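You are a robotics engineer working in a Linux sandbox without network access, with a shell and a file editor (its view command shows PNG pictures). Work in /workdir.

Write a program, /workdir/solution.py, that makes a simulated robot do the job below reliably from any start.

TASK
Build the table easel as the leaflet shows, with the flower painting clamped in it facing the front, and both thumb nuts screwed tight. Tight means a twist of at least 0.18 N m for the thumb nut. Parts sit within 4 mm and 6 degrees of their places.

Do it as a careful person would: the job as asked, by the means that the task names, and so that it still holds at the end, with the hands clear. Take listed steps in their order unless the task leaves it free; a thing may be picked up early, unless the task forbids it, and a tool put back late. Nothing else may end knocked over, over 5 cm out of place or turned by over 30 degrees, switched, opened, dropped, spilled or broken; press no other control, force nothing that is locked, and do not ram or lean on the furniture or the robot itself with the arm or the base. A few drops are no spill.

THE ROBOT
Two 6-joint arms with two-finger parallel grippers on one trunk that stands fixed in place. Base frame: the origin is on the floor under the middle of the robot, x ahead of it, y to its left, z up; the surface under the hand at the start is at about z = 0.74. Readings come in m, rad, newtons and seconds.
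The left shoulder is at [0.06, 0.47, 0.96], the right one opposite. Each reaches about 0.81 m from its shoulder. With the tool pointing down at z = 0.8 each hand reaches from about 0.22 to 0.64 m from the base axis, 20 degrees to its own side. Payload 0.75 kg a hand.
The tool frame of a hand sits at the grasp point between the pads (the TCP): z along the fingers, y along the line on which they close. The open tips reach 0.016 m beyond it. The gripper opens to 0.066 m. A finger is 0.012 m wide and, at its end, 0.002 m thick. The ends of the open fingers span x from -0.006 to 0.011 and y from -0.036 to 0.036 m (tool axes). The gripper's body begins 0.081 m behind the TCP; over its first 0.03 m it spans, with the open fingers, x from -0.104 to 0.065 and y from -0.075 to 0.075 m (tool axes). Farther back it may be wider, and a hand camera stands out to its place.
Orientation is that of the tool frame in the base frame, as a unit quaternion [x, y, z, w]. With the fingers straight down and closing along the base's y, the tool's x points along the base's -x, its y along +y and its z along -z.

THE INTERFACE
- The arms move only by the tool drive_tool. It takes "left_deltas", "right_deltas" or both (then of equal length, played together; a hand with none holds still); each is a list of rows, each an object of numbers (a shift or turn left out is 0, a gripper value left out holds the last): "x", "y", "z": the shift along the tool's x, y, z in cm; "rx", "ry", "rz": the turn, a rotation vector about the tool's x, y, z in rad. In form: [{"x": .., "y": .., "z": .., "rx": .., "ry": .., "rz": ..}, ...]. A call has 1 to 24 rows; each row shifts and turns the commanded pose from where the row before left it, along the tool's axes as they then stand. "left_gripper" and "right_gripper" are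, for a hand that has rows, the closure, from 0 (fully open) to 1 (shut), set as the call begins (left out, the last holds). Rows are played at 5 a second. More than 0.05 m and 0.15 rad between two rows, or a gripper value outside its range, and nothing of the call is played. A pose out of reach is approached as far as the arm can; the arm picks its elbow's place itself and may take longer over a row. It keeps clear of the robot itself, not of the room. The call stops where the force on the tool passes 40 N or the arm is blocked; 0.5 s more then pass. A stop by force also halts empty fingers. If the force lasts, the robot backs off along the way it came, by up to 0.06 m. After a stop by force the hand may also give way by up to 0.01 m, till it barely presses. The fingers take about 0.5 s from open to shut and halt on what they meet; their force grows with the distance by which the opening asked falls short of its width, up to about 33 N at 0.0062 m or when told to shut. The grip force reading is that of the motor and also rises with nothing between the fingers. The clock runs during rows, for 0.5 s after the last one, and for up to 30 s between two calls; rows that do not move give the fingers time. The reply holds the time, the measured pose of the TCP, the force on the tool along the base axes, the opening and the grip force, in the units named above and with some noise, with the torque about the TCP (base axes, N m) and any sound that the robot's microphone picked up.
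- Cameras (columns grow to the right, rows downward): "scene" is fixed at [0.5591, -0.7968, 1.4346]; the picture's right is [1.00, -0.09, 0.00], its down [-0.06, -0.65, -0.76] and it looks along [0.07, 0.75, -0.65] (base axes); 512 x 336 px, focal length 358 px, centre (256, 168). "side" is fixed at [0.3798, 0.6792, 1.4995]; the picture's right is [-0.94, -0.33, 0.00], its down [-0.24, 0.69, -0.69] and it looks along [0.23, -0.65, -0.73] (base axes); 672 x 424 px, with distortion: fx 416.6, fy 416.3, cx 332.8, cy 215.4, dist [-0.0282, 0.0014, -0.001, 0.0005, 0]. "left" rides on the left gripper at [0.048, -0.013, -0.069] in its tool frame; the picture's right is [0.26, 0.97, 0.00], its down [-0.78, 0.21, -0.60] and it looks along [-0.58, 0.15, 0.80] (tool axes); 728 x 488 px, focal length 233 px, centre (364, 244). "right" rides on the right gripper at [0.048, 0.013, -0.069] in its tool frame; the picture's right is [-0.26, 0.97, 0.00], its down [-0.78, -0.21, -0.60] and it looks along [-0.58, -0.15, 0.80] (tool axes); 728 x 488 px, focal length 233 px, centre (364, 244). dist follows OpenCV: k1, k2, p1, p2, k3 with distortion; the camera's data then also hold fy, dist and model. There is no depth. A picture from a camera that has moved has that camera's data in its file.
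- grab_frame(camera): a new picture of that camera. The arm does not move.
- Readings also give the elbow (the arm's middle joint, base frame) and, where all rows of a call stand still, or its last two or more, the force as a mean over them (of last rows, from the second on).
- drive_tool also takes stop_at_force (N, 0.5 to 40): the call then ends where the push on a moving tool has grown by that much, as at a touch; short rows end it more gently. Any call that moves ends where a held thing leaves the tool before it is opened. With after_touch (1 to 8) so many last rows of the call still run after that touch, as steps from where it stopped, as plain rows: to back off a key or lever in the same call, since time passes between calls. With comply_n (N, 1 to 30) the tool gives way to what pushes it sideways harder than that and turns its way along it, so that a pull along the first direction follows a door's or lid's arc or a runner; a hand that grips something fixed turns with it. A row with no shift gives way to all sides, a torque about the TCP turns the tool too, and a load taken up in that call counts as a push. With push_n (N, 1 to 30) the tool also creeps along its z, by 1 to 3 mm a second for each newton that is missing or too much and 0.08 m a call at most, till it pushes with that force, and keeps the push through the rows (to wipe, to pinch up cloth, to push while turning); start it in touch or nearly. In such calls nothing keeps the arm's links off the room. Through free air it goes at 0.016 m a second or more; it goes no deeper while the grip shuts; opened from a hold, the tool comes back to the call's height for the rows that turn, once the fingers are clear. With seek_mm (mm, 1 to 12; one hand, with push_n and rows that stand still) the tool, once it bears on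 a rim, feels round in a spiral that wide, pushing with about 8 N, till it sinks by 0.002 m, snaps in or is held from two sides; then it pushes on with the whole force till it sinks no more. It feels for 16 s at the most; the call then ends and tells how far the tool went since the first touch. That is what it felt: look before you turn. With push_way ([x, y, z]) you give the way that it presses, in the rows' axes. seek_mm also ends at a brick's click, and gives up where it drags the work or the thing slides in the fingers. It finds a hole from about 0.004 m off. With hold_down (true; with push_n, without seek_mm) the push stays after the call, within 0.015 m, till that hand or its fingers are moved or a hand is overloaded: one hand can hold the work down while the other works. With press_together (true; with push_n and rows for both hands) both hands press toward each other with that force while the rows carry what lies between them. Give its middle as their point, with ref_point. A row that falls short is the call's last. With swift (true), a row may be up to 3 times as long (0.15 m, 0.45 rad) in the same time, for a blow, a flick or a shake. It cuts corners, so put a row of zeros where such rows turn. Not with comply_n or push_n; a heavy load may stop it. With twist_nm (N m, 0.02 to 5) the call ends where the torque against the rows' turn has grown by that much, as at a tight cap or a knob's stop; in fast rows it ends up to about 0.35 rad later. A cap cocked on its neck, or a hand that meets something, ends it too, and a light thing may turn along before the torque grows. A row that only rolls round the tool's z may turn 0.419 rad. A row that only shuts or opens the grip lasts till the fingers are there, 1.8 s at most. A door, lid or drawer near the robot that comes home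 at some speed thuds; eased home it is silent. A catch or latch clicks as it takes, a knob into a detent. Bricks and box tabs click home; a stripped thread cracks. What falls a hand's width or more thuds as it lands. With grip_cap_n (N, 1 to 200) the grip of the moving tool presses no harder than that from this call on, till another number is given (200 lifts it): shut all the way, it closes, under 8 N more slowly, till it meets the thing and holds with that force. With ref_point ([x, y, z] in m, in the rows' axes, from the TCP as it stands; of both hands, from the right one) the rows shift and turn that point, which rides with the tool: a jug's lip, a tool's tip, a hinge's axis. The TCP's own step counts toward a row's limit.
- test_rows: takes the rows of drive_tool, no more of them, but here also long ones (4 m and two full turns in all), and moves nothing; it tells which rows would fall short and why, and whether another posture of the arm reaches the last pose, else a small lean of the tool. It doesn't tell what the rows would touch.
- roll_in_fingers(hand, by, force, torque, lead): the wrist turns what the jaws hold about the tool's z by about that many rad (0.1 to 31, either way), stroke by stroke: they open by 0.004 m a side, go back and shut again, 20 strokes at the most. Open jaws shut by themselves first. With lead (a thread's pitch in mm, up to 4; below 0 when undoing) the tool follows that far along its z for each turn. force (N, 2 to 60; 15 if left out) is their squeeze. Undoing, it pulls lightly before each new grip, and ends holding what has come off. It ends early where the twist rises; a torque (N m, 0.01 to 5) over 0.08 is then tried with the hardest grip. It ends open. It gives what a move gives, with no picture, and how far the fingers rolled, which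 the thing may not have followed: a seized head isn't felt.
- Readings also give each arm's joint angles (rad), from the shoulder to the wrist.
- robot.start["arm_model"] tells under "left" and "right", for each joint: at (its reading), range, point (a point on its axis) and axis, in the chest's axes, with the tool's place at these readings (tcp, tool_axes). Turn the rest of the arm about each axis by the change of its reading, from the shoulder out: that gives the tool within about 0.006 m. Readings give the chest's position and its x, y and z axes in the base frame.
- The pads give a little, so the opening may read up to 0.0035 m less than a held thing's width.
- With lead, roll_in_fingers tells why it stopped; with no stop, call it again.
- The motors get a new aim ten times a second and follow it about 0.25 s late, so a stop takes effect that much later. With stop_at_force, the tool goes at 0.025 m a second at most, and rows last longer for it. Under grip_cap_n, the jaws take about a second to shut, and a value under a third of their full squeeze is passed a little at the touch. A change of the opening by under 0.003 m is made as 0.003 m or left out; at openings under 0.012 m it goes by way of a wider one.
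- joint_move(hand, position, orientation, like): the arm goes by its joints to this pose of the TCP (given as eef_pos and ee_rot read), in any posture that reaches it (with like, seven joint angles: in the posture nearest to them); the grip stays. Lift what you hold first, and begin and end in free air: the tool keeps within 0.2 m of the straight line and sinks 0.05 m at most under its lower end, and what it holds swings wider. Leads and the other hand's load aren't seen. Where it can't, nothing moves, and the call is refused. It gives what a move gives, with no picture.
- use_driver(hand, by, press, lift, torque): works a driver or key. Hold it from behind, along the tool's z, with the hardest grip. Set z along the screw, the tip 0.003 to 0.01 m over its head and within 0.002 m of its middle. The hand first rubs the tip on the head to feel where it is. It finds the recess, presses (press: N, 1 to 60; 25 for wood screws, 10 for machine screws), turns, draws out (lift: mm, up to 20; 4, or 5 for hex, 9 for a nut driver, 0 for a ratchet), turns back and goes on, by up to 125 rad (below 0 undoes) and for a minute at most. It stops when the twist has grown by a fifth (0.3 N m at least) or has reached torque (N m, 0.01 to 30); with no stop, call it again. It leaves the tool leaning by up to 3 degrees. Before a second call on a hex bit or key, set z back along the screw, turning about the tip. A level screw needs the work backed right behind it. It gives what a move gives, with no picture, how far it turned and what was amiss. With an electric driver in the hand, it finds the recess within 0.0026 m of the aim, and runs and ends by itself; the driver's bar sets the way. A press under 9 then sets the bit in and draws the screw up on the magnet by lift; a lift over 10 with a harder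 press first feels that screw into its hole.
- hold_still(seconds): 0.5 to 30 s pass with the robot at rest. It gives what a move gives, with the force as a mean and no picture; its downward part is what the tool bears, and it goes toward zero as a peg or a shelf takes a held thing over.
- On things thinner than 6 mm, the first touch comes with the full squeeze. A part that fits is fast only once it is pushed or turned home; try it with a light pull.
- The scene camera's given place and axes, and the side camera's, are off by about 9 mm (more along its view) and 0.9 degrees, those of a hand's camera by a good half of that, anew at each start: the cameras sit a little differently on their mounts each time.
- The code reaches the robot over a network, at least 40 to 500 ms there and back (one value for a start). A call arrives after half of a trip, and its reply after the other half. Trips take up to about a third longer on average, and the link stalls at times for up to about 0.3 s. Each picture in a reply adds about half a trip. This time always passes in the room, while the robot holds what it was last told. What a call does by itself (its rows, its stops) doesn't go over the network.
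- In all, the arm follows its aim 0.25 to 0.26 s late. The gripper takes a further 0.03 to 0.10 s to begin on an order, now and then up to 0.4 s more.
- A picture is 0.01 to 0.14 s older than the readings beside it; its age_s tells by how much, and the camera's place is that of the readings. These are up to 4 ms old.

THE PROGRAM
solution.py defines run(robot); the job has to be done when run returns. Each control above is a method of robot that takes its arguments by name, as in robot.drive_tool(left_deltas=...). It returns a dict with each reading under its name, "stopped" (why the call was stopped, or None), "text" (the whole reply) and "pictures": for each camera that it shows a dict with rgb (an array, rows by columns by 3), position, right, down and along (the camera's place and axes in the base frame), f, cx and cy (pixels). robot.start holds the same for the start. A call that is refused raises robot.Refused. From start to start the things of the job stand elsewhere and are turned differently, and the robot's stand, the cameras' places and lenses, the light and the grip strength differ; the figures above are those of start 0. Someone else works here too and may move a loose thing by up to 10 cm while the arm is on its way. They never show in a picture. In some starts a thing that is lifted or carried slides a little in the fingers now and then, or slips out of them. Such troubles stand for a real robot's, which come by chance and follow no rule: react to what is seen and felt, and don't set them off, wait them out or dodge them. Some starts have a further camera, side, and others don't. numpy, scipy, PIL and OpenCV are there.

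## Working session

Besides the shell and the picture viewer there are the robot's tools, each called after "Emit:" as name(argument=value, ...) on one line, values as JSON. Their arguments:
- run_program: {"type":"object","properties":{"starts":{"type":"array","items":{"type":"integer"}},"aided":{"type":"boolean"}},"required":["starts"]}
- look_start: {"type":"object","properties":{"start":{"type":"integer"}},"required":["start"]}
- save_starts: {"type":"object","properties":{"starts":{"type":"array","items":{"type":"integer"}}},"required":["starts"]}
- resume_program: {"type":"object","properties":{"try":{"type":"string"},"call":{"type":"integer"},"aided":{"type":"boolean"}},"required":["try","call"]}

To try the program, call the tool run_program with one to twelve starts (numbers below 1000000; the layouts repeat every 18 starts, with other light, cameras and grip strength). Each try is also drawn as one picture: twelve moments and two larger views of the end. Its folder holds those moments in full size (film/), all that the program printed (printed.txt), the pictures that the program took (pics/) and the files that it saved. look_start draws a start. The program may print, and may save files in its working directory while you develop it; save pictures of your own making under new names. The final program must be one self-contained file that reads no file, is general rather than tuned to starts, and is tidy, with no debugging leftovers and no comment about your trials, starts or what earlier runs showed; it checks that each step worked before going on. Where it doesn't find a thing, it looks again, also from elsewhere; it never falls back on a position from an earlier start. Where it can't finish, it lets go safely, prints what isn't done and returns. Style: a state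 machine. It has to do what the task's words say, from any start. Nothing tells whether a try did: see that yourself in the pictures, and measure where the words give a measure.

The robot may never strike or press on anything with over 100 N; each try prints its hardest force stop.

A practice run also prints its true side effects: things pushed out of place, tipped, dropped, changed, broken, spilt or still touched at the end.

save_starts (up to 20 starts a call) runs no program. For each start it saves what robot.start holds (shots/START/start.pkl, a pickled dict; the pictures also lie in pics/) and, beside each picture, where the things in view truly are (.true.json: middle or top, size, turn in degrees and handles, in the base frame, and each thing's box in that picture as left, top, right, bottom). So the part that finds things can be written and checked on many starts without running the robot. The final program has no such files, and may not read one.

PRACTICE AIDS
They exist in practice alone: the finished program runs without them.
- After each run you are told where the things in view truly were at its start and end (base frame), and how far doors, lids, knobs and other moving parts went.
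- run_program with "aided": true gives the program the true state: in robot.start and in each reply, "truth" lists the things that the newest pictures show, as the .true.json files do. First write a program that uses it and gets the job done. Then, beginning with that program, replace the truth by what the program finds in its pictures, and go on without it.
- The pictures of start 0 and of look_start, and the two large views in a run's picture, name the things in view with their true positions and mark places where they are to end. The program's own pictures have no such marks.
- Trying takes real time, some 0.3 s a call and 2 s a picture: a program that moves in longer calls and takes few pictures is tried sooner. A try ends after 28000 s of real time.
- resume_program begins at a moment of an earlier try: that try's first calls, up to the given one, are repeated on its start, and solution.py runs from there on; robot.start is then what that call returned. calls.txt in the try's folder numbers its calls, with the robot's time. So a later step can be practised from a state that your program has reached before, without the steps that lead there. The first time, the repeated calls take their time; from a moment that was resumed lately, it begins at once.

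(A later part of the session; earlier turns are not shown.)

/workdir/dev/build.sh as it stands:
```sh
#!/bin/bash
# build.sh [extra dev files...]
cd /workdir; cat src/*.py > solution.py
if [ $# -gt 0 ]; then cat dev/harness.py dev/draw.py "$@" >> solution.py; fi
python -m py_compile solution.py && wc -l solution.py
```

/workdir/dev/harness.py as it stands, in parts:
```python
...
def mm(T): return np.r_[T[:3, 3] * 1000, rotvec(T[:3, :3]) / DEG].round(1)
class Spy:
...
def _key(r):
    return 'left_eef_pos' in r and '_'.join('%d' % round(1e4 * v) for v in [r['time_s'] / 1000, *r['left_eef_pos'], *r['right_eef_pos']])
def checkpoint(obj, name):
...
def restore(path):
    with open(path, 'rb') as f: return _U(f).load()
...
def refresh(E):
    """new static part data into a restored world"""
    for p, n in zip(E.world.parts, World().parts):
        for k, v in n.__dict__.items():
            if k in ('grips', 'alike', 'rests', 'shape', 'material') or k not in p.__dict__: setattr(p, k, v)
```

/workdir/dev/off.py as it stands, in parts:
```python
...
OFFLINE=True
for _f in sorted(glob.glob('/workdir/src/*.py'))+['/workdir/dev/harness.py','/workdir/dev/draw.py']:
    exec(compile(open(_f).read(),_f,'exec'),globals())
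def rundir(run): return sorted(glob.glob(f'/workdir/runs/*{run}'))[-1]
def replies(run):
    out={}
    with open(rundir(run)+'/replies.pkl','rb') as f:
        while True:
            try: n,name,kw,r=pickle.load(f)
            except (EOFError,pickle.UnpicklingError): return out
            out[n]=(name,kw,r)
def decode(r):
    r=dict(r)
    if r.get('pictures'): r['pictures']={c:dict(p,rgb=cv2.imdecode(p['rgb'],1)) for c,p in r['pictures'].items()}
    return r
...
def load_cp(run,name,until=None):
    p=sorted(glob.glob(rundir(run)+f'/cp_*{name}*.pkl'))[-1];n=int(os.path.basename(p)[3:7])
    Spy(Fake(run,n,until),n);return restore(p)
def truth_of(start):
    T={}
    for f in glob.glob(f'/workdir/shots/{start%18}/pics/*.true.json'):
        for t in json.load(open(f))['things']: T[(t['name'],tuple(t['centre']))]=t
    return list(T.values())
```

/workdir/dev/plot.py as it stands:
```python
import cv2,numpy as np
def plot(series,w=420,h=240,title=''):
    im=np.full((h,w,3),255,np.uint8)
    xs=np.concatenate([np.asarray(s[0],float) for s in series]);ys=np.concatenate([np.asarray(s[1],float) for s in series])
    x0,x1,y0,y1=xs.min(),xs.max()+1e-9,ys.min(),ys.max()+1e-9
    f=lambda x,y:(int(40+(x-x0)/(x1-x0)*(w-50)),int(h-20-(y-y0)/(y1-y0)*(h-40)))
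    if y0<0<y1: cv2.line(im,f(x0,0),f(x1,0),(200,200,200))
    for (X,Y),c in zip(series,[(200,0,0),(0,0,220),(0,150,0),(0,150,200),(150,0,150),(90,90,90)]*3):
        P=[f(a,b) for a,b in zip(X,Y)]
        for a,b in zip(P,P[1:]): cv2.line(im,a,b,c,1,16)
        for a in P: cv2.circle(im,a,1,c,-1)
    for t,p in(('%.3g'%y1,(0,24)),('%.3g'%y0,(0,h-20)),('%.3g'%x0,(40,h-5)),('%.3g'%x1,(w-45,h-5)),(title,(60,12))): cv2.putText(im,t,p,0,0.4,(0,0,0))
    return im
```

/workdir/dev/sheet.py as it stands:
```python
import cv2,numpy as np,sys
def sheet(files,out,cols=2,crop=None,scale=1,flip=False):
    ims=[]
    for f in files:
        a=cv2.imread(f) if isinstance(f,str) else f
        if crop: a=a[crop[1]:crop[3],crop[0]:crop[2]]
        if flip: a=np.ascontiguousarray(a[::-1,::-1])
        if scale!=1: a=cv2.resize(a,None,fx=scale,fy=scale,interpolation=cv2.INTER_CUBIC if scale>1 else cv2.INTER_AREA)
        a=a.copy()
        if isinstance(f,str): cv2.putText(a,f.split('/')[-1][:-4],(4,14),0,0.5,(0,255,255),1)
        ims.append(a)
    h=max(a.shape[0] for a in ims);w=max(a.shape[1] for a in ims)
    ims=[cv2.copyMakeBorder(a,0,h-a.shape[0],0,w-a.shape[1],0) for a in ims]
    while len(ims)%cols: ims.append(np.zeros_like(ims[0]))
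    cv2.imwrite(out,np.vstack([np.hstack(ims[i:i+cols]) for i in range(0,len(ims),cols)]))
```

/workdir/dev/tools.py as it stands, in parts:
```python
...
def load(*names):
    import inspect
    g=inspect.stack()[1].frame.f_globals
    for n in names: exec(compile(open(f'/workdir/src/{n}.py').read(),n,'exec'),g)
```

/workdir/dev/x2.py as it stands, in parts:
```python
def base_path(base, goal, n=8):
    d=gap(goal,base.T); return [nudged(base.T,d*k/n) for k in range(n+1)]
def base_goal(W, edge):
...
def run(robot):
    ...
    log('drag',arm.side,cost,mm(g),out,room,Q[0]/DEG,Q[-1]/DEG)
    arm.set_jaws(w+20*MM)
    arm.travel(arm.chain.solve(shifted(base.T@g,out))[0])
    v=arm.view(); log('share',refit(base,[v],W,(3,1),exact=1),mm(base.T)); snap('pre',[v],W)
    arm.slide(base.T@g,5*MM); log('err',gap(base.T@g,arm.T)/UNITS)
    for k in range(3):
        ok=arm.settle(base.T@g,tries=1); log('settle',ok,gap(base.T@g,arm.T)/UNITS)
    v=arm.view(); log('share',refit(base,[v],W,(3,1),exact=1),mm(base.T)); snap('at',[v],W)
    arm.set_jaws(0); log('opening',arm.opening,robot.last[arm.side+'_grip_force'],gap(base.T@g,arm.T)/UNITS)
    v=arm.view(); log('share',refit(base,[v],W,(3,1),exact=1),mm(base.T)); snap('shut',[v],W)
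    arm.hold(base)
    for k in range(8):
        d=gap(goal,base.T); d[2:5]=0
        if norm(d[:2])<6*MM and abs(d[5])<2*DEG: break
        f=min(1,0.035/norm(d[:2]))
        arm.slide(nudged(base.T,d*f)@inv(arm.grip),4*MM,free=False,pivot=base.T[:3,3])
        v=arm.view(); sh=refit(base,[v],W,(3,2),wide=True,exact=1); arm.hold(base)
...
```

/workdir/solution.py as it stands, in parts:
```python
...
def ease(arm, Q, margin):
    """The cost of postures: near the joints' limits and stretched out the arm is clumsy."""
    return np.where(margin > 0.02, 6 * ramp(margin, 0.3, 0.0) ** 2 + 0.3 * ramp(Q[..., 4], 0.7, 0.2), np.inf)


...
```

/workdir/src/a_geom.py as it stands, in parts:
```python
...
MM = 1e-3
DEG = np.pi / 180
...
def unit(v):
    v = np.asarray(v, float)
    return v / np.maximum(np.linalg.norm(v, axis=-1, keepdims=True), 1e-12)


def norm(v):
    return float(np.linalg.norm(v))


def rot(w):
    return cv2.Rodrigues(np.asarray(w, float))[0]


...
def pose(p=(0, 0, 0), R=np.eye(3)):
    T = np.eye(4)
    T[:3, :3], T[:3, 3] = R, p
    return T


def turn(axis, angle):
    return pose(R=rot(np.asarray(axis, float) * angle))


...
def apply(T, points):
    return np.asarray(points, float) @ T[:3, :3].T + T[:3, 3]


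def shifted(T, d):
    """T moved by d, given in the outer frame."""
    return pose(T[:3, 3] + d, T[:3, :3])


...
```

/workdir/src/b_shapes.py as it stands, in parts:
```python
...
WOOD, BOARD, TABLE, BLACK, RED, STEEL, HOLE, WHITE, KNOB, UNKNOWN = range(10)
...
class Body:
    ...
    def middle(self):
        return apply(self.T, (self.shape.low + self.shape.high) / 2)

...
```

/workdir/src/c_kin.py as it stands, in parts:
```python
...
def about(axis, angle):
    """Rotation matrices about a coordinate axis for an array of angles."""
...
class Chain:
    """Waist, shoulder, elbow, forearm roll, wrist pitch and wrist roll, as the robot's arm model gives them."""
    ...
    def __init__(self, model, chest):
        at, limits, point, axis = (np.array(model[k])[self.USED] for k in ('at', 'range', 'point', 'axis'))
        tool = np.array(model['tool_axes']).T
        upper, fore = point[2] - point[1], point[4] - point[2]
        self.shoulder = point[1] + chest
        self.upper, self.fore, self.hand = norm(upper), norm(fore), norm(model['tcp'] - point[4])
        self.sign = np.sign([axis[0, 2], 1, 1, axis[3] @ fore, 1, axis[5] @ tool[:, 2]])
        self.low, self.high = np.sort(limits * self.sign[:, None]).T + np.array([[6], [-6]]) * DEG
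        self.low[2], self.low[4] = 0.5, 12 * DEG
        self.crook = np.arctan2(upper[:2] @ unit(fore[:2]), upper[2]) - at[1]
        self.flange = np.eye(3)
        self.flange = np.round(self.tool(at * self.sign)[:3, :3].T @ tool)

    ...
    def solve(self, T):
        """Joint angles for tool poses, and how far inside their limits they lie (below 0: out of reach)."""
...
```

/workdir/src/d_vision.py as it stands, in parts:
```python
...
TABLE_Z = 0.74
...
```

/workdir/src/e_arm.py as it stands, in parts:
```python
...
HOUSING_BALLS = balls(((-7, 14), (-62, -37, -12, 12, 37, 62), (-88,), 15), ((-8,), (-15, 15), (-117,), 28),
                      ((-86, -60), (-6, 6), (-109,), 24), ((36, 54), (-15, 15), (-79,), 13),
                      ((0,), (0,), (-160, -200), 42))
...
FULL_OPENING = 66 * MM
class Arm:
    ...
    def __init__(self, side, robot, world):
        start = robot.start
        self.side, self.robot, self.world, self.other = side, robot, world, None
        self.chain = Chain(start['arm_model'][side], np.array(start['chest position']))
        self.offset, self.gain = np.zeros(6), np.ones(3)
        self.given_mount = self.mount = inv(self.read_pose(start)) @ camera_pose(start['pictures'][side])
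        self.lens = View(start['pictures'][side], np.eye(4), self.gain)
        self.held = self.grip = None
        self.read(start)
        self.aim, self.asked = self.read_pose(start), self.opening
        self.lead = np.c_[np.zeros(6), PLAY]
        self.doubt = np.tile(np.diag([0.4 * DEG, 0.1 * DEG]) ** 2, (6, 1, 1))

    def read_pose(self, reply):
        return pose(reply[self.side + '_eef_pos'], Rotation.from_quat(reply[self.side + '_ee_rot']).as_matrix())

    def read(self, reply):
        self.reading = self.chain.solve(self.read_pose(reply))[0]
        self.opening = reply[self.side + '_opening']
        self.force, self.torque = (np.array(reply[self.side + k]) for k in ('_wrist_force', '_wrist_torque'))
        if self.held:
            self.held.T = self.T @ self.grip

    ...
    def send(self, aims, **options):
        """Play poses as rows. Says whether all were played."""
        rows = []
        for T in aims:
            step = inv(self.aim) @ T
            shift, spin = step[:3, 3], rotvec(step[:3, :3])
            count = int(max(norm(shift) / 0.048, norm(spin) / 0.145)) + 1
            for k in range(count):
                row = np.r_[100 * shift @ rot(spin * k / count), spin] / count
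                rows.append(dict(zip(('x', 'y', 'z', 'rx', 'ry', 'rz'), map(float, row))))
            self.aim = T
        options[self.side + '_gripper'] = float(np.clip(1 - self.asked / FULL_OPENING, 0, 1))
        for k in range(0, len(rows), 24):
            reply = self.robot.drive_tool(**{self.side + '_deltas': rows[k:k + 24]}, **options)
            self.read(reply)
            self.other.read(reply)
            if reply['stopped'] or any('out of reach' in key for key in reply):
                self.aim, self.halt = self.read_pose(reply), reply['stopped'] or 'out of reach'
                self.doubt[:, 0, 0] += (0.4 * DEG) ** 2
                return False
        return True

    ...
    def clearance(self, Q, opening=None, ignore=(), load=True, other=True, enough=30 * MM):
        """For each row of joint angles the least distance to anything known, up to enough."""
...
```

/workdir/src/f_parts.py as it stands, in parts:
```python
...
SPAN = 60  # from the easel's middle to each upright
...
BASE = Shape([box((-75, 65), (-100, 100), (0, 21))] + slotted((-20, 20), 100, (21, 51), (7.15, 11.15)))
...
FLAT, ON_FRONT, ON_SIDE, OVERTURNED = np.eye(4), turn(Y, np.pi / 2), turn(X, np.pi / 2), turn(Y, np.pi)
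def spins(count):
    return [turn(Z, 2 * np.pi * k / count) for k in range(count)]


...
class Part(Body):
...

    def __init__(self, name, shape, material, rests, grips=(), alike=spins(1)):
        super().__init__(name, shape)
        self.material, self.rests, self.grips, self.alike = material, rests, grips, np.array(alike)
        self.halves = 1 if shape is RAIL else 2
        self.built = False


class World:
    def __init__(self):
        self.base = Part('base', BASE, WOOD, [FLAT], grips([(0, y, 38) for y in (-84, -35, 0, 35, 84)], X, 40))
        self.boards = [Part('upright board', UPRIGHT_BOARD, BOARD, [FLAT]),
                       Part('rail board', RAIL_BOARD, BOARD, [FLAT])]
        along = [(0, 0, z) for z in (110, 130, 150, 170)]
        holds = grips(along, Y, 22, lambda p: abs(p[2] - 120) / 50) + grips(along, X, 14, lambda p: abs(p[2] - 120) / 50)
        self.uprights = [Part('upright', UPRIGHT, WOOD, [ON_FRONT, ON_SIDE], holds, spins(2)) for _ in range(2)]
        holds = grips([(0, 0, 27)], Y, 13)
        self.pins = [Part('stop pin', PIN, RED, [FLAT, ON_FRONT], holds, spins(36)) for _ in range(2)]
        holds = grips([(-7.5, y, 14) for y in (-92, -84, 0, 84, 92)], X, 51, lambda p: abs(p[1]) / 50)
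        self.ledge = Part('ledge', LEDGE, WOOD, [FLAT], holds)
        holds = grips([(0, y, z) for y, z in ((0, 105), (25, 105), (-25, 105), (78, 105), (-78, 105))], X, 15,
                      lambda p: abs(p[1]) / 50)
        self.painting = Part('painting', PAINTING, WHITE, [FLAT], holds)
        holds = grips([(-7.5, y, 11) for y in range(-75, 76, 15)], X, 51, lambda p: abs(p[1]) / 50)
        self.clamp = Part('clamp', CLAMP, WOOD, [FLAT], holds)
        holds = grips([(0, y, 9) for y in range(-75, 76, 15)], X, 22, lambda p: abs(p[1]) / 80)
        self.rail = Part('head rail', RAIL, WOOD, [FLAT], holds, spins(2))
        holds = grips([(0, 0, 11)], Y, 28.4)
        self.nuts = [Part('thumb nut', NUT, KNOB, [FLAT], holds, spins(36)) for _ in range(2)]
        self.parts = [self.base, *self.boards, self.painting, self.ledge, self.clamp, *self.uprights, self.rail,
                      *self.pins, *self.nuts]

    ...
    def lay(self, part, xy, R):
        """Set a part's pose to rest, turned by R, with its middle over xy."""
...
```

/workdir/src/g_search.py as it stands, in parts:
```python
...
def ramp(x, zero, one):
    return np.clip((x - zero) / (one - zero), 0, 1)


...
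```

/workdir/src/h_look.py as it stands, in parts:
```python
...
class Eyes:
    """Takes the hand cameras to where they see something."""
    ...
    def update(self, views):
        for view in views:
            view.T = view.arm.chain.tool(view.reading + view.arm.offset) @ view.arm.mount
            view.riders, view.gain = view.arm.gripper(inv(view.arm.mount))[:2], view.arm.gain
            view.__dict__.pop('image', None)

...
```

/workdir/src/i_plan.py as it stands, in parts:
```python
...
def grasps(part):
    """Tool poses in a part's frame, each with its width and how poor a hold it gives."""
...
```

```bash
cd /workdir && cat > dev/s3.py <<'EOF'
exec(open('/workdir/dev/off.py').read()); exec(open('/workdir/dev/x2.py').read())
E=load_cp('012_start0','survey'); refresh(E); W=E.world; base=W.base
goal=base_goal(W,base.middle()[0]-0.181)
for arm in E.arms:
    print(arm.chain.low/DEG,arm.chain.high/DEG,arm.chain.crook,arm.chain.hand)
    r=[]
    for g,w,c in grasps(base):
        Q,m=arm.chain.solve(np.array(base_path(base,goal))@g)
        r.append((m.min(),g,Q))
    for m,g,Q in sorted(r,key=lambda o:-o[0])[:3]: print(round(m,2),g[:3,3],g[:3,2],Q[0]/DEG,Q[-1]/DEG)
print(len(grasps(base)))
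EOF
python dev/s3.py
```

```text
[-169.    -98.     28.65 -169.     12.   -169.  ] [169.  64. 172. 169. 120. 169.] 0.19604492123811207 0.19965375027782473
-0.06 [0.   0.09 0.04] [ 0.   -0.71 -0.71] [-23.8   67.4   41.34 -48.2   59.85 -93.19] [ -37.14   36.02  108.29 -108.69   19.    -51.4 ]
-0.06 [0.   0.09 0.05] [ 0.   -0.79 -0.61] [-22.61  67.48  44.25 -58.32  59.07  94.82] [ -36.29   37.14  110.84 -127.94   26.89  148.19]
-0.06 [0.   0.09 0.05] [ 0.   -0.71 -0.71] [-24.26  67.56  39.96 -47.66  60.34  85.44] [ -37.46   35.76  107.23 -105.36   18.43  124.81]
[-169.    -98.     28.65 -169.     12.   -169.  ] [169.  64. 172. 169. 120. 169.] 0.19608676682037499 0.19975179598691975
-0.17 [ 0.   -0.09  0.05] [ 0.    0.61 -0.79] [ 25.86  70.78  29.88  36.94  66.2  -75.97] [ 30.27  73.76  23.85  37.86  81.98 -92.07]
-0.18 [ 0.   -0.09  0.04] [ 0.    0.61 -0.79] [ 25.36  69.95  32.45  37.49  65.12 102.45] [29.72 74.03 24.17 37.9  81.85 87.13]
-0.2 [ 0.   -0.09  0.05] [ 0.    0.71 -0.71] [ 24.02  68.68  37.65  47.25  61.96 -85.29] [ 28.28  75.3   24.16  45.49  82.43 -95.83]
480
```

```bash
cd /workdir && python - <<'EOF'
import pickle
s=pickle.load(open('shots/0/start.pkl','rb')); import numpy as np
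print(np.degrees(np.array(s['arm_model']['left']['range'])).round(1).tolist())
s=open('src/c_kin.py').read()
s=s.replace("np.sort(limits * self.sign[:, None]).T + np.array([[6], [-6]]) * DEG","np.sort(limits * self.sign[:, None]).T + np.outer([1, -1], [5, 1.5, 2, 9, 6, 7]) * DEG")
open('src/c_kin.py','w').write(s)
s=open('src/f_parts.py').read()
s+='''
    def between_uprights(self, height):
        """The frame midway between the uprights, so many mm above their feet."""
        a, b = sorted((apply(u.T, Z * height * MM) for u in self.uprights), key=lambda p: p @ self.base.T[:3, 1])
        y = unit(b - a)
        x = unit(np.cross(y, sum(u.T[:3, 2] for u in self.uprights)))
        return pose((a + b) / 2, np.column_stack([x, y, np.cross(x, y)]))

    def upright_at(self, side):
        """The pose of the built upright on one side (1 left, -1 right), with its x to the back."""
        T = max((u.T for u in self.uprights if u.built), key=lambda T: side * T[:3, 3] @ self.base.T[:3, 1])
        return T @ turn(Z, np.pi * (T[:3, 0] @ self.base.T[:3, 0] < 0))

    def place(self, part, side, out=0.0):
        """A part's pose when it is still out (in m) short of home on its way in."""
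        if part in self.uprights:
            return self.base.T @ pose(np.array([0, side * SPAN, 21]) * MM + Z * out)
        if part in self.pins:
            return self.upright_at(side) @ pose(np.array([11, 0, 67]) * MM - X * out, about(1, -np.pi / 2))
        if part in self.nuts:
            return self.upright_at(side) @ pose(Z * (246 * MM + out))
        if part is self.painting:
            return self.ledge.T @ pose(np.array([-15.75, 0, 14]) * MM + Z * out)
        return self.between_uprights({self.ledge: 73.5, self.clamp: 201.5, self.rail: 232}[part] + out / MM)
'''
s=s.replace("def __init__(self, name, shape, material, rests, grips=(), alike=spins(1)):","def __init__(self, name, shape, material, rests, grips=(), alike=spins(1), way=0):")
s=s.replace("        self.built = False\n","        self.way, self.built = way * MM, False\n")
s=s.replace("holds, spins(2)) for _","holds, spins(2), 30) for _").replace("RED, [FLAT, ON_FRONT], holds, spins(36))","RED, [FLAT, ON_FRONT], holds, spins(36), 18)")
s=s.replace("LEDGE, WOOD, [FLAT], holds)","LEDGE, WOOD, [FLAT], holds, way=181.5)").replace("WHITE, [FLAT], holds)","WHITE, [FLAT], holds, way=12)")
s=s.replace("CLAMP, WOOD, [FLAT], holds)","CLAMP, WOOD, [FLAT], holds, way=53.5)").replace("RAIL, WOOD, [FLAT], holds, spins(2))","RAIL, WOOD, [FLAT], holds, spins(2), 23)")
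s=s.replace("KNOB, [FLAT], holds, spins(36))","KNOB, [FLAT], holds, spins(36), 9)").replace("(0, y, 9) for y","(0, y, 10) for y")
open('src/f_parts.py','w').write(s)
s=open('dev/harness.py').read()
s=s.replace("'shape', 'material')","'shape', 'material', 'way')")
s+='''    for a in E.arms:
        c = Chain(_START0['arm_model'][a.side], np.zeros(3)); a.chain.low, a.chain.high = c.low, c.high
_START0 = pickle.load(open('/workdir/shots/0/start.pkl', 'rb'))
'''
open('dev/harness.py','w').write(s)
EOF
cat > src/i_plan.py <<'EOF'


# ---------------------------------------------------------------- planning grasps

PADS = np.array([3.65, 0, 11]) * MM  # where the finger tips bear, in the tool's frame
HOVER = 6 * MM


class Grasp:
    """A tool pose T in a part's frame, with the width that it spans and how poor a hold it gives."""

    def __init__(self, T, width, cost):
        self.T, self.width, self.cost = T, width, cost


def grasps(part, leans=(0,)):
    out = []
    for point, closing, width, cost in part.grips:
        for y in (closing, -closing):
            for angle in np.arange(0, 360, 7.5) * DEG:
                z = rot(y * angle) @ np.roll(closing, 1)
                for lean in leans:
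                    R = np.column_stack([np.cross(y, z), y, z]) @ about(0, lean * DEG)
                    out.append(Grasp(pose(np.array(point) * MM - R @ PADS, R), width * MM, cost + abs(lean) / 2))
    return out


def line(T, shift, step=12 * MM):
    """Poses from T to T moved by shift."""
    count = int(norm(shift) / step) + 2
    return np.array([shifted(T, shift * k) for k in np.linspace(0, 1, count)])


def awkwardness(arm, tools):
    """The cost of ways (rows of tool poses): an arm is clumsy near its limits, stretched, or with a straight wrist."""
    Q, margin = arm.chain.solve(tools)
    cost = 3 * ramp(margin, 0.08, 0) ** 2 + 2 * ramp(Q[..., 2], 1.1, 0.5) ** 2 + ramp(Q[..., 4], 0.6, 0.2) ** 2
    lowest = (tools[..., 2, :3] @ HOUSING_BALLS[:, :3].T - HOUSING_BALLS[:, 3]).min(-1) + tools[..., 2, 3]
    fair = (margin.min(-1) > 0.005) & (lowest.min(-1) > TABLE_Z) & (np.abs(np.diff(Q, axis=-2)).max((-1, -2)) < 1.2)
    return np.where(fair, cost.max(-1), np.inf)


def cramp(room):
    return np.inf if room < 1 * MM else 3 * ramp(room, 8 * MM, 1 * MM) ** 2


def way_out(arm, T, opening, ignore=(), length=35 * MM):
    """The shift that takes the open hand off T with the most room, and that room."""
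    best, back = (None, -np.inf), -T[:3, 2]
    for way in (back, unit(back + Z), Z):
        Q, margin = arm.chain.solve(line(T, way * length, 7 * MM))
        if margin.min() > 0:
            room = arm.clearance(Q, opening, ignore, load=False, other=False, enough=9 * MM).min()
            if room > best[1] + 0.5 * MM:
                best = way * length, room
            if room > 8 * MM or room < -4 * MM and way is back and arm.clearance(Q[0], opening, ignore, False, False) < 0:
                break
    return best


def gape(grasp):
    return min(grasp.width + 16 * MM, FULL_OPENING)


def ways_to(arm, part, path, holds):
    """For each grasp and each turn that leaves the part alike: the tool's way along the part's path, and its cost."""
    tools = np.array(path)[None, None] @ part.alike[None, :, None] @ np.array([g.T for g in holds])[:, None, None]
    return tools, awkwardness(arm, tools)


def roomiest(arm, part, grasp, tools, costs, resting):
    """The cheapest of some ways with room for the hand; each way begins where the hand is open. Cost and number."""
    best, ignore = (np.inf, None), () if resting else [part]
    opening = gape(grasp) if resting else min(grasp.width + 8 * MM, FULL_OPENING)
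    for k in np.argsort(costs)[:18]:
        if costs[k] >= best[0]:
            break
        room = way_out(arm, tools[k, 0], opening, ignore)[1]
        if room > 1 * MM:
            Q = arm.chain.solve(tools[k, 1:])[0]
            room = min(room, arm.clearance(Q, grasp.width, [part], False, False, 9 * MM).min())
        best = min(best, (costs[k] + cramp(room), k), key=lambda b: b[0])
    return best


def plan(arms, part, path, leans=(0,), extra=lambda arm, tools: 0):
    """The best arm and grasp to take a part from where it lies along a path (listed from its end), or None."""
    holds, options, best = grasps(part, leans), [], (np.inf, None)
    for arm in arms:
        picks, places = (ways_to(arm, part, way, holds) for way in (line(part.T, Z * 30 * MM, 30 * MM), path))
        costs = places[1] + extra(arm, places[0])
        for k, grasp in enumerate(holds):
            options.append((grasp.cost + picks[1][k].min() + costs[k].min(), arm, grasp,
                            picks[0][k], picks[1][k], places[0][k], costs[k]))
    for bound, arm, grasp, pick_tools, pick_costs, place_tools, place_costs in sorted(options, key=lambda o: o[0]):
        if bound >= best[0]:
            break
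        cost, pick = roomiest(arm, part, grasp, pick_tools, pick_costs, True)
        if cost + grasp.cost + place_costs.min() < best[0]:
            more, place = roomiest(arm, part, grasp, place_tools, place_costs, False)
            if grasp.cost + cost + more < best[0]:
                best = grasp.cost + cost + more, (arm, grasp, pick, place)
    return best
EOF
cat > dev/ideal.py <<'EOF'
"""A world made from the truth of a layout (for offline planning studies)."""
NAMES={'upright':'easel upright','stop pin':'stop pin','ledge':'easel ledge','painting':'flower painting','clamp':'canvas clamp','head rail':'head rail','thumb nut':'thumb nut','base':'easel base','upright board':'upright board','rail board':'rail board'}
class Still:
    def __init__(s,K): s.start=pickle.load(open(f'/workdir/shots/{K}/start.pkl','rb'))
def ideal(K):
    E=Eyes(Still(K)); W=E.world; T=truth_of(K); used=[]
    for p in W.parts:
        c=[t for t in T if t['name']==NAMES[p.name] and t not in used]
        if not c:
            t=[t for t in T if t['name']=='flower painting'][0]; R=about(2,(t['yaw']+90)*DEG)
            W.lay(p,(t['centre']-R@[0.105,0,0])[:2],R); continue
        t=c[0]; used.append(t); R=about(2,(t['yaw']+90)*DEG)
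        if p in W.uprights: R=about(2,(t['yaw']+90)*DEG)@about(1,np.pi/2)
        if p in W.pins and t['tilt']>45: R=about(2,t['yaw']*DEG)@about(1,np.pi/2)
        p.T=pose(R=R); p.T=shifted(p.T,t['centre']-p.middle())
    for a in E.arms:
        out=unit([1,-0.25*np.sign(a.chain.shoulder[1]),0]); a.reading=a.chain.solve(pose(a.chain.shoulder+0.33*out+0.08*Z,np.column_stack([-out,np.cross(out,-Z),-Z])))[0]
    return E
EOF
cat > dev/s4.py <<'EOF'
exec(open('/workdir/dev/off.py').read()); exec(open('/workdir/dev/x2.py').read()); exec(open('/workdir/dev/ideal.py').read())
for K in map(int,sys.argv[1:]):
    E=ideal(K); W=E.world; t=time.time()
    W.base.T=base_goal(W,W.base.middle()[0]-0.181); out=[f'{K} {mm(W.base.T)[[0,1,5]]}']
    for part,side in [(W.uprights[0],1),(W.uprights[1],-1),(W.pins[0],1),(W.pins[1],-1),(W.ledge,0),(W.painting,0),(W.clamp,0),(W.rail,0),(W.nuts[0],1),(W.nuts[1],-1)]:
        path=[W.place(part,side,o) for o in np.linspace(0,part.way+HOVER+10*MM,int(part.way/0.02)+3)]
        cost,p=plan(E.arms,part,path)
        if p is None or cost>4: cost,p=plan(E.arms,part,path,(0,-8,8,-16,16))
        if p is None: out.append(f'{part.name[:4]} NONE')
        else:
            g=p[1].T; c=(apply(g,PADS)*1000).round(); z=(part.T@part.alike[p[2]]@g)[:3,2]
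            out.append(f"{part.name[:4]} {p[0].side[0]} {cost:.1f} {c[1]:.0f},{c[2]:.0f} t{np.degrees(np.arccos(-z[2])):.0f}")
        part.T=path[0]; part.built=True
    print(' | '.join(out),round(time.time()-t))
EOF
(OMP_NUM_THREADS=1 python dev/s4.py 0 1 2 3 4 5 6 7 8 > v/o1.txt &  OMP_NUM_THREADS=1 python dev/s4.py 9 10 11 12 13 14 15 16 17 > v/o2.txt; wait); cat v/o1.txt v/o2.txt
```

```text
[[-175.0, 175.0], [-104.0, 70.0], [0.0, 0.0], [2.0, 178.0], [-175.0, 175.0], [-105.0, 126.0], [-175.0, 175.0]]
0 [488.  15.  27.] | upri r 0.2 0,110 t0 | upri r 0.5 0,130 t45 | stop r 1.7 0,27 t15 | stop r 1.1 0,27 t0 | ledg l 1.9 92,14 t30 | pain l 10.3 -25,105 t34 | clam l 0.9 0,11 t38 | head l 1.9 0,10 t38 | thum r 2.3 0,11 t53 | thum r 1.9 0,11 t60 7
1 [488.  15.  27.] | upri r 0.2 0,110 t8 | upri r 0.6 0,130 t15 | stop r 1.5 0,27 t15 | stop r 1.0 0,27 t0 | ledg l 1.9 92,14 t30 | pain l 8.8 78,105 t68 | clam l 0.9 0,11 t38 | head l 1.5 0,10 t45 | thum r 2.3 0,11 t52 | thum r 1.9 0,11 t60 8
2 [488.  65.  27.] | upri r 0.2 0,110 t8 | upri r 0.2 0,130 t45 | stop r 1.5 0,27 t15 | stop r 1.0 0,27 t0 | ledg l 2.0 84,14 t60 | pain l 9.9 0,105 t22 | clam l 1.3 0,11 t30 | head l 2.8 -15,10 t23 | thum r 2.4 0,11 t60 | thum r 2.2 0,11 t60 7
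3 [488.  15.  27.] | upri r 0.2 0,110 t15 | upri r 0.3 0,130 t15 | stop r 3.0 0,27 t15 | stop r 1.6 0,27 t15 | ledg l 1.9 92,14 t30 | pain l 8.8 78,105 t68 | clam l 0.9 0,11 t38 | head l 1.6 0,10 t38 | thum r 2.3 0,11 t52 | thum r 1.9 0,11 t60 7
4 [438.  45.  24.] | upri r 0.2 0,110 t23 | upri r 0.2 0,130 t22 | stop r 2.5 0,27 t45 | stop r 1.8 0,27 t15 | ledg l 2.0 84,14 t60 | pain l 0.6 0,105 t15 | clam l 1.2 0,11 t23 | head l 1.8 0,10 t23 | thum r 2.3 0,11 t53 | thum r 0.3 0,11 t52 9
5 [438.  75.  27.] | upri r 0.2 0,110 t8 | upri r 0.2 0,130 t15 | stop r 1.7 0,27 t22 | stop r 1.5 0,27 t15 | ledg l 2.1 84,14 t60 | pain l 0.2 0,105 t15 | clam l 1.7 30,11 t15 | head l 0.8 -60,10 t38 | thum r 2.5 0,11 t53 | thum r 1.7 0,11 t60 9
6 [488.  35.  27.] | upri r 0.2 0,110 t15 | upri r 0.3 0,130 t45 | stop r 2.9 0,27 t15 | stop r 1.0 0,27 t0 | ledg l 2.1 92,14 t30 | pain l 7.6 -25,105 t38 | clam l 1.4 0,11 t38 | head l 2.3 0,10 t38 | thum r 2.2 0,11 t60 | thum r 2.1 0,11 t45 8
7 [388.  65.  27.] | upri r 0.2 0,130 t8 | upri r 0.2 0,110 t23 | stop r 3.8 0,27 t30 | stop r 1.7 0,27 t23 | ledg l 2.5 92,14 t30 | pain l 0.0 0,105 t8 | clam l 1.0 0,11 t15 | head l 1.5 0,10 t15 | thum r 1.9 0,11 t53 | thum r 1.4 0,11 t60 9
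8 [388.  35.  24.] | upri r 0.2 0,110 t8 | upri r 0.2 0,110 t8 | stop r 2.6 0,27 t30 | stop r 1.7 0,27 t22 | ledg l 14.3 84,14 t34 | pain l 0.3 0,105 t8 | clam l 1.2 0,11 t22 | head l 1.8 0,10 t23 | thum r 1.6 0,11 t52 | thum r 1.3 0,11 t60 10
9 [488.  25.  27.] | upri r 0.2 0,130 t0 | upri r 0.6 0,130 t45 | stop r 1.8 0,27 t15 | stop r 1.9 0,27 t22 | ledg l 2.1 92,14 t30 | pain l 7.9 -25,105 t38 | clam l 1.4 0,11 t38 | head l 2.2 0,10 t38 | thum r 2.3 0,11 t53 | thum r 2.1 0,11 t60 6
10 [388.  15.  27.] | upri r 0.2 0,110 t8 | upri r 0.2 0,110 t15 | stop r 1.9 0,27 t30 | stop r 1.7 0,27 t22 | ledg l 3.6 92,14 t30 | pain l 0.8 0,105 t8 | clam l 1.2 0,11 t22 | head l 1.8 0,10 t23 | thum r 1.5 0,11 t52 | thum r 1.3 0,11 t60 9
11 [438. -55.   9.] | upri r 0.2 0,110 t8 | upri r 0.2 0,110 t8 | stop r 1.7 0,27 t22 | stop r 3.6 0,27 t23 | ledg l 1.9 84,14 t38 | pain l 3.3 -25,105 t38 | clam l 1.5 0,11 t45 | head l 2.3 0,10 t45 | thum r 1.3 0,11 t45 | thum r 0.9 0,11 t38 9
12 [438.  75.  27.] | upri r 0.2 0,130 t22 | upri r 0.2 0,130 t45 | stop r 1.7 0,27 t23 | stop r 1.5 0,27 t15 | ledg l 1.9 84,14 t60 | pain l 1.0 0,105 t15 | clam l 0.7 0,11 t23 | head l 1.1 0,10 t23 | thum r 3.4 0,11 t45 | thum r 1.7 0,11 t60 9
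13 [488.  65.  27.] | upri r 0.2 0,110 t15 | upri r 0.3 0,130 t45 | stop r 1.5 0,27 t15 | stop NONE | ledg l 2.0 84,14 t60 | pain l 9.8 0,105 t22 | clam l 1.3 0,11 t30 | head l 2.1 -75,10 t30 | thum r 3.2 0,11 t52 | thum r 2.2 0,11 t60 6
14 [488.  -5.  27.] | upri r 0.6 0,150 t23 | upri r 0.5 0,130 t15 | stop NONE | stop r 2.3 0,27 t15 | ledg NONE | pain l 10.2 78,105 t46 | clam l 0.9 0,11 t45 | head l 2.1 0,10 t38 | thum r 2.2 0,11 t45 | thum r 1.7 0,11 t60 7
15 [438. -55.  12.] | upri r 0.2 0,110 t23 | upri r 0.2 0,110 t15 | stop r 2.2 0,27 t52 | stop r 1.7 0,27 t22 | ledg NONE | pain l 3.8 -25,105 t38 | clam l 1.5 0,11 t45 | head l 2.8 -60,10 t30 | thum r 1.3 0,11 t45 | thum r 1.1 0,11 t22 9
16 [488. -15.  27.] | upri r 0.2 0,110 t15 | upri r 0.4 0,130 t15 | stop NONE | stop r 1.0 0,27 t0 | ledg l 1.9 92,14 t30 | pain l 9.0 78,105 t68 | clam l 1.5 0,11 t45 | head l 2.3 0,10 t45 | thum r 2.1 0,11 t45 | thum r 1.7 0,11 t60 9
17 [438.  55.  27.] | upri r 0.2 0,110 t23 | upri r 0.2 0,130 t15 | stop r 2.7 0,27 t22 | stop r 1.5 0,27 t15 | ledg l 2.2 84,14 t60 | pain l 2.1 -25,105 t30 | clam l 1.2 0,11 t23 | head l 1.8 0,10 t23 | thum r 2.2 0,11 t60 | thum r 1.6 0,11 t60 9
```

```bash
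cd /workdir && python - <<'EOF'
s=open('dev/x2.py').read()
s=s.replace("""        for g,w,c in grasps(base):
            Q,m=arm.chain.solve(np.array(base_path(base,goal))@g)
            cost=ease(arm,Q,m).max()-3*g[1,3]+abs(g[2,2]+0.7)""","""        for G in grasps(base):
            g,w=G.T,G.width; tools=np.array(base_path(base,goal))@g; Q=arm.chain.solve(tools)[0]
            cost=awkwardness(arm,tools)-3*g[1,3]+abs(g[2,2]+0.7)""")
open('dev/x2.py','w').write(s)
EOF
cat > dev/dry.py <<'EOF'
"""dry.py experiment run cp : run an experiment against a kinematic fake (pictures are stale) to catch crashes."""
exec(open('/workdir/dev/off.py').read())
exec(compile(open(f'/workdir/dev/{sys.argv[1]}.py').read(),sys.argv[1],'exec'))
class Kin:
    class Refused(Exception): pass
    def __init__(s): s.start={'time_s':1,'left_eef_pos':[0]*3,'right_eef_pos':[0]*3}
    def attach(s,E): s.E=E; s.T={a.side:a.aim for a in E.arms}; s.o={a.side:a.opening for a in E.arms}
    def reply(s):
        r={'stopped':None,'text':'','time_s':1}
        for k,T in s.T.items():
            r.update({k+'_eef_pos':T[:3,3],k+'_ee_rot':Rotation.from_matrix(T[:3,:3]).as_quat(),k+'_opening':s.o[k],k+'_wrist_force':[0]*3,k+'_wrist_torque':[0]*3,k+'_grip_force':0})
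        return r
    def hold_still(s,**kw): return s.reply()
    def drive_tool(s,**kw):
        for k in s.T:
            for r in kw.get(k+'_deltas',[]): s.T[k]=s.T[k]@pose(np.array([r['x'],r['y'],r['z']])/100,rot([r['rx'],r['ry'],r['rz']]))
            if k+'_gripper' in kw: s.o[k]=max(0.066*(1-kw[k+'_gripper']),0.013)
        return s.reply()
    def grab_frame(s,camera):
        a=getattr(s.E,camera); C=s.T[camera]@a.given_mount
        return {'pictures':{camera:dict(rgb=np.full((488,728,3),120,np.uint8),position=C[:3,3],right=C[:3,0],down=C[:3,1],along=C[:3,2],f=a.lens.f,cx=364,cy=244)}}
def resumed(robot):
    spy=Spy(robot); E=restore(sorted(glob.glob(rundir(sys.argv[2])+f'/cp_*{sys.argv[3]}*.pkl'))[-1]); robot.attach(E); return spy,E
def snap(*a,**k): pass
run(Kin())
EOF
python dev/dry.py x2 012_start0 survey | tail -12; dev/build.sh dev/x2.py
```

```text
[5] err [ 4.24  4.79 -0.56 -0.54 -0.04  0.86]
[6] settle False [ 4.28  5.32 -0.2  -0.21 -0.05  0.65]
[7] settle False [ 1.01  0.99 -0.38 -0.34 -0.03  0.16]
[8] settle False [ 0.73  0.33 -0.58 -0.45 -0.07  0.13]
[9] share 0.0 [596.1  -0.6 740.    0.    0.    0.5]
[10] opening 0.013 0 [ 0.73  0.33 -0.58 -0.45 -0.07  0.13]
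[11] share 0.0 [596.1  -0.6 740.    0.    0.    0.5]
[13] drag 0.0 [561.    5.2 740.2   0.1   0.    8.6] [ -0.7  90.2  48.2  96.3  96.1 -47.1] [0 0 0]
[15] drag 0.0 [525.9  11.  740.7   0.    0.1  16.8] [ -0.7  90.2  48.2  96.3  96.1 -47.1] [0 0 0]
[17] drag 0.0 [491.1  17.1 741.3  -0.    0.1  25.2] [ -0.7  90.2  48.2  96.3  96.1 -47.1] [0 0 0]
[19] drag 0.0 [484.5  18.5 742.   -0.1   0.1  26.9] [ -0.7  90.2  48.2  96.3  96.1 -47.1] [0 0 0]
[24] share 0.0 [484.5  18.5 742.   -0.1   0.1  26.9]
1400 solution.py
```

Emit:
resume_program(try="012_start0", call=60)

```text
start 0: the program ran to its end; ended at 260 s after 30 calls; force stops 0; side effects: easel base was pushed out of place; picture: runs/016_start0/film.png
truly, at the start (base frame, m): easel upright middle [0.557, -0.282, 0.763], turned -180.0 degrees; stop pin middle [0.454, -0.152, 0.765], turned 72.0 degrees; easel upright middle [0.621, -0.281, 0.763], turned -180.0 degrees; stop pin middle [0.51, -0.133, 0.757], turned 164.0 degrees; easel ledge middle [0.478, 0.291, 0.761], turned -93.0 degrees; flower painting middle [0.674, 0.28, 0.808], turned -93.0 degrees; canvas clamp middle [0.559, 0.286, 0.757], turned -93.0 degrees; head rail middle [0.625, 0.283, 0.755], turned -93.0 degrees; thumb nut middle [0.487, -0.307, 0.756], turned 90.0 degrees; thumb nut middle [0.507, -0.417, 0.756], turned 84.0 degrees; upright board middle [0.549, -0.281, 0.754], turned -90.0 degrees; easel base middle [0.594, -0.005, 0.765], turned -90.0 degrees
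truly, at the end (base frame, m): easel upright middle [0.557, -0.282, 0.763], turned -180.0 degrees; stop pin middle [0.454, -0.152, 0.765], turned 72.0 degrees; easel upright middle [0.621, -0.281, 0.763], turned -180.0 degrees; stop pin middle [0.51, -0.133, 0.757], turned 164.0 degrees; easel ledge middle [0.478, 0.291, 0.761], turned -93.0 degrees; flower painting middle [0.674, 0.28, 0.808], turned -93.0 degrees; canvas clamp middle [0.559, 0.286, 0.757], turned -93.0 degrees; head rail middle [0.625, 0.283, 0.755], turned -93.0 degrees; thumb nut middle [0.487, -0.307, 0.756], turned 90.0 degrees; thumb nut middle [0.507, -0.417, 0.756], turned 84.0 degrees; upright board middle [0.549, -0.281, 0.754], turned -90.0 degrees; rail board middle [0.57, 0.286, 0.754], turned -93.0 degrees
```

```bash
cd /workdir && d=$(ls -d runs/* | tail -1); cat $d/log.txt; ls $d; tail -1 $d/calls.txt
```

```text
[60] resumed /workdir/runs/012_start0/cp_0060_survey@1956_3813_3859_10397_3756_-3919_10378.pkl 4
[60] goal [596.1  -0.6 740.    0.    0.    0.5] [485.1  19.4 740.    0.    0.   27. ]
[60] drag left 2.0404531836075788 [  0.   90.5  47.6  95.8  95.8 -47.3] [0.   0.   0.04] 0.009000000000000001 [-22.53  67.3   44.49 -58.35  59.09  94.93] [ -36.23   36.98  111.03 -127.9    26.92  148.2 ]
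[64] share 0.8522167487684729 [594.1  -1.5 739.2  -0.    0.2   0.2]
[65] err [ 3.26  4.41  2.42 -0.29 -0.78  0.81]
[66] settle False [1.82 5.17 2.39 0.11 0.02 0.63]
[67] settle False [ 2.84  4.26  3.55 -0.11 -0.48  0.34]
[68] settle False [ 0.68  3.25 -3.35  0.38  0.01  0.8 ]
[69] share 0.6699507389162561 [594.1  -1.5 739.2  -0.    0.2   0.2]
[70] opening 0.0397 33.1 [ 0.24  3.02 -3.38  0.45  0.05  0.7 ]
[71] share 0.6847290640394089 [593.6  -1.4 739.3  -0.    0.2   0.5]
[73] drag 0.65 [566.2  14.  739.1   0.1   0.1   9.9] [ -0.1  87.4  51.3  96.3  95.1 -47.6] [2.  0.8 0.3]
[75] drag 0.62 [536.9  26.1 739.4   0.2   0.1  18.5] [ -0.1  87.5  51.3  96.4  95.2 -47.5] [ 0.5  1.6 -0.1]
[77] drag 0.58 [508.3  31.5 739.8   0.3  -0.2  25.3] [ -0.1  87.4  51.4  96.7  95.5 -47.2] [ 1.   2.1 -0.3]
[79] drag 0.33 [491.5  32.  740.4   0.3   1.1  29.1] [ -0.4  87.7  50.2  97.7  94.6 -45.8] [0.8 3.  0.3]
[81] drag 0.44 [491.5  26.8 740.4   0.7   0.2  29. ] [ -0.6  89.3  51.5  98.6  94.5 -47.5] [ 0.6  0.4 -2.8]
[83] drag 0.41 [485.8  25.1 739.7   0.5   0.5  28. ] [ -0.3  89.1  51.6  99.3  94.8 -47.2] [ 1.3 -0.1 -2.7]
[88] share 0.8029556650246306 [484.4  25.4 740.4  -0.3   0.1  26.4]
0064_pre.jpg
0069_at.jpg
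0071_shut.jpg
0083_dragged.jpg
0088_after.jpg
calls.txt
cp_0090_dragged@2601_3849_3819_10410_3762_-3925_10403.pkl
film
film.png
log.txt
pics
printed.txt
replies.pkl
solution.py
90 260.1 s drive_tool
```

```bash
cd /workdir
cat > dev/s5.py <<'EOF'
exec(open('/workdir/dev/off.py').read())
E=load_cp('012_start0','survey'); a=E.left; R=replies('016_start0'); T=a.aim; q0=a.reading
for n in sorted(R)[1:12]:
    name,kw,r=R[n]
    if name!='drive_tool' or 'left_deltas' not in kw: continue
    A=[]
    for w in kw['left_deltas']:
        T=T@pose(np.array([w['x'],w['y'],w['z']])/100,rot([w['rx'],w['ry'],w['rz']])); A.append(a.chain.solve(T)[0])
    q=a.chain.solve(a.read_pose(r))[0]
    print(n,len(A),'moved',(q-q0)/DEG,'lead',(A[-2]-q)/DEG,'final',(A[-1]-q)/DEG); q0=q
EOF
python dev/s5.py; python dev/sheet.py; python - <<'EOF'
import sys; sys.path.insert(0,'/workdir/dev')
from sheet import sheet
import glob
sheet(sorted(glob.glob('/workdir/runs/016_start0/00*.jpg'))[1:],'/workdir/v/a.png',2)
EOF
```

```text
61 3 moved [-0.02 -0.08  0.03 -0.23  0.02  0.  ] lead [-0.76  0.18 -0.65  1.22  0.51 -0.82] final [-0.76  0.18 -0.65  1.22  0.51 -0.82]
62 24 moved [ -8.76  47.56 -52.97 -53.84 -23.08  87.46] lead [-0.29 -2.06  1.64  2.94  0.62 -3.77] final [-0.67 -0.01 -0.66  0.6  -0.4   0.04]
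63 14 moved [-0.63 22.1  -3.23 -2.04 -0.65  3.22] lead [-0.25 -0.13  0.76  0.42 -0.48  0.28] final [-0.25 -0.58  0.76  0.42 -0.48  0.28]
65 11 moved [-0.16  4.76 -1.98 -1.09 -1.03  2.33] lead [-0.01 -1.13  1.02 -0.09 -1.09  1.15] final [-0.17 -1.47  1.51  0.03 -0.8   0.8 ]
66 4 moved [-0.02 -0.11  0.44 -0.68 -0.79  1.1 ] lead [ 0.01 -2.03  1.43  0.08 -1.05  0.92] final [-0.15 -1.7   0.94  0.29 -0.6   0.38]
67 4 moved [ 0.01 -0.21  0.56  0.09 -0.12 -0.36] lead [ 0.44 -2.32  1.57  0.21 -0.32  0.64] final [ 0.23 -1.69  0.89  0.21 -0.32  0.64]
68 4 moved [ 0.28 -0.25 -0.62 -0.11  0.78  0.26] lead [ 0.48 -1.07  0.04  0.41  0.04  0.68] final [ 0.24 -1.07  0.73  0.41 -0.41  0.14]
70 3 moved [ 0.03  0.01 -0.01 -0.05 -0.08  0.  ] lead [ 0.21 -1.08  0.74  0.46 -0.33  0.13] final [ 0.21 -1.08  0.74  0.46 -0.33  0.13]
```

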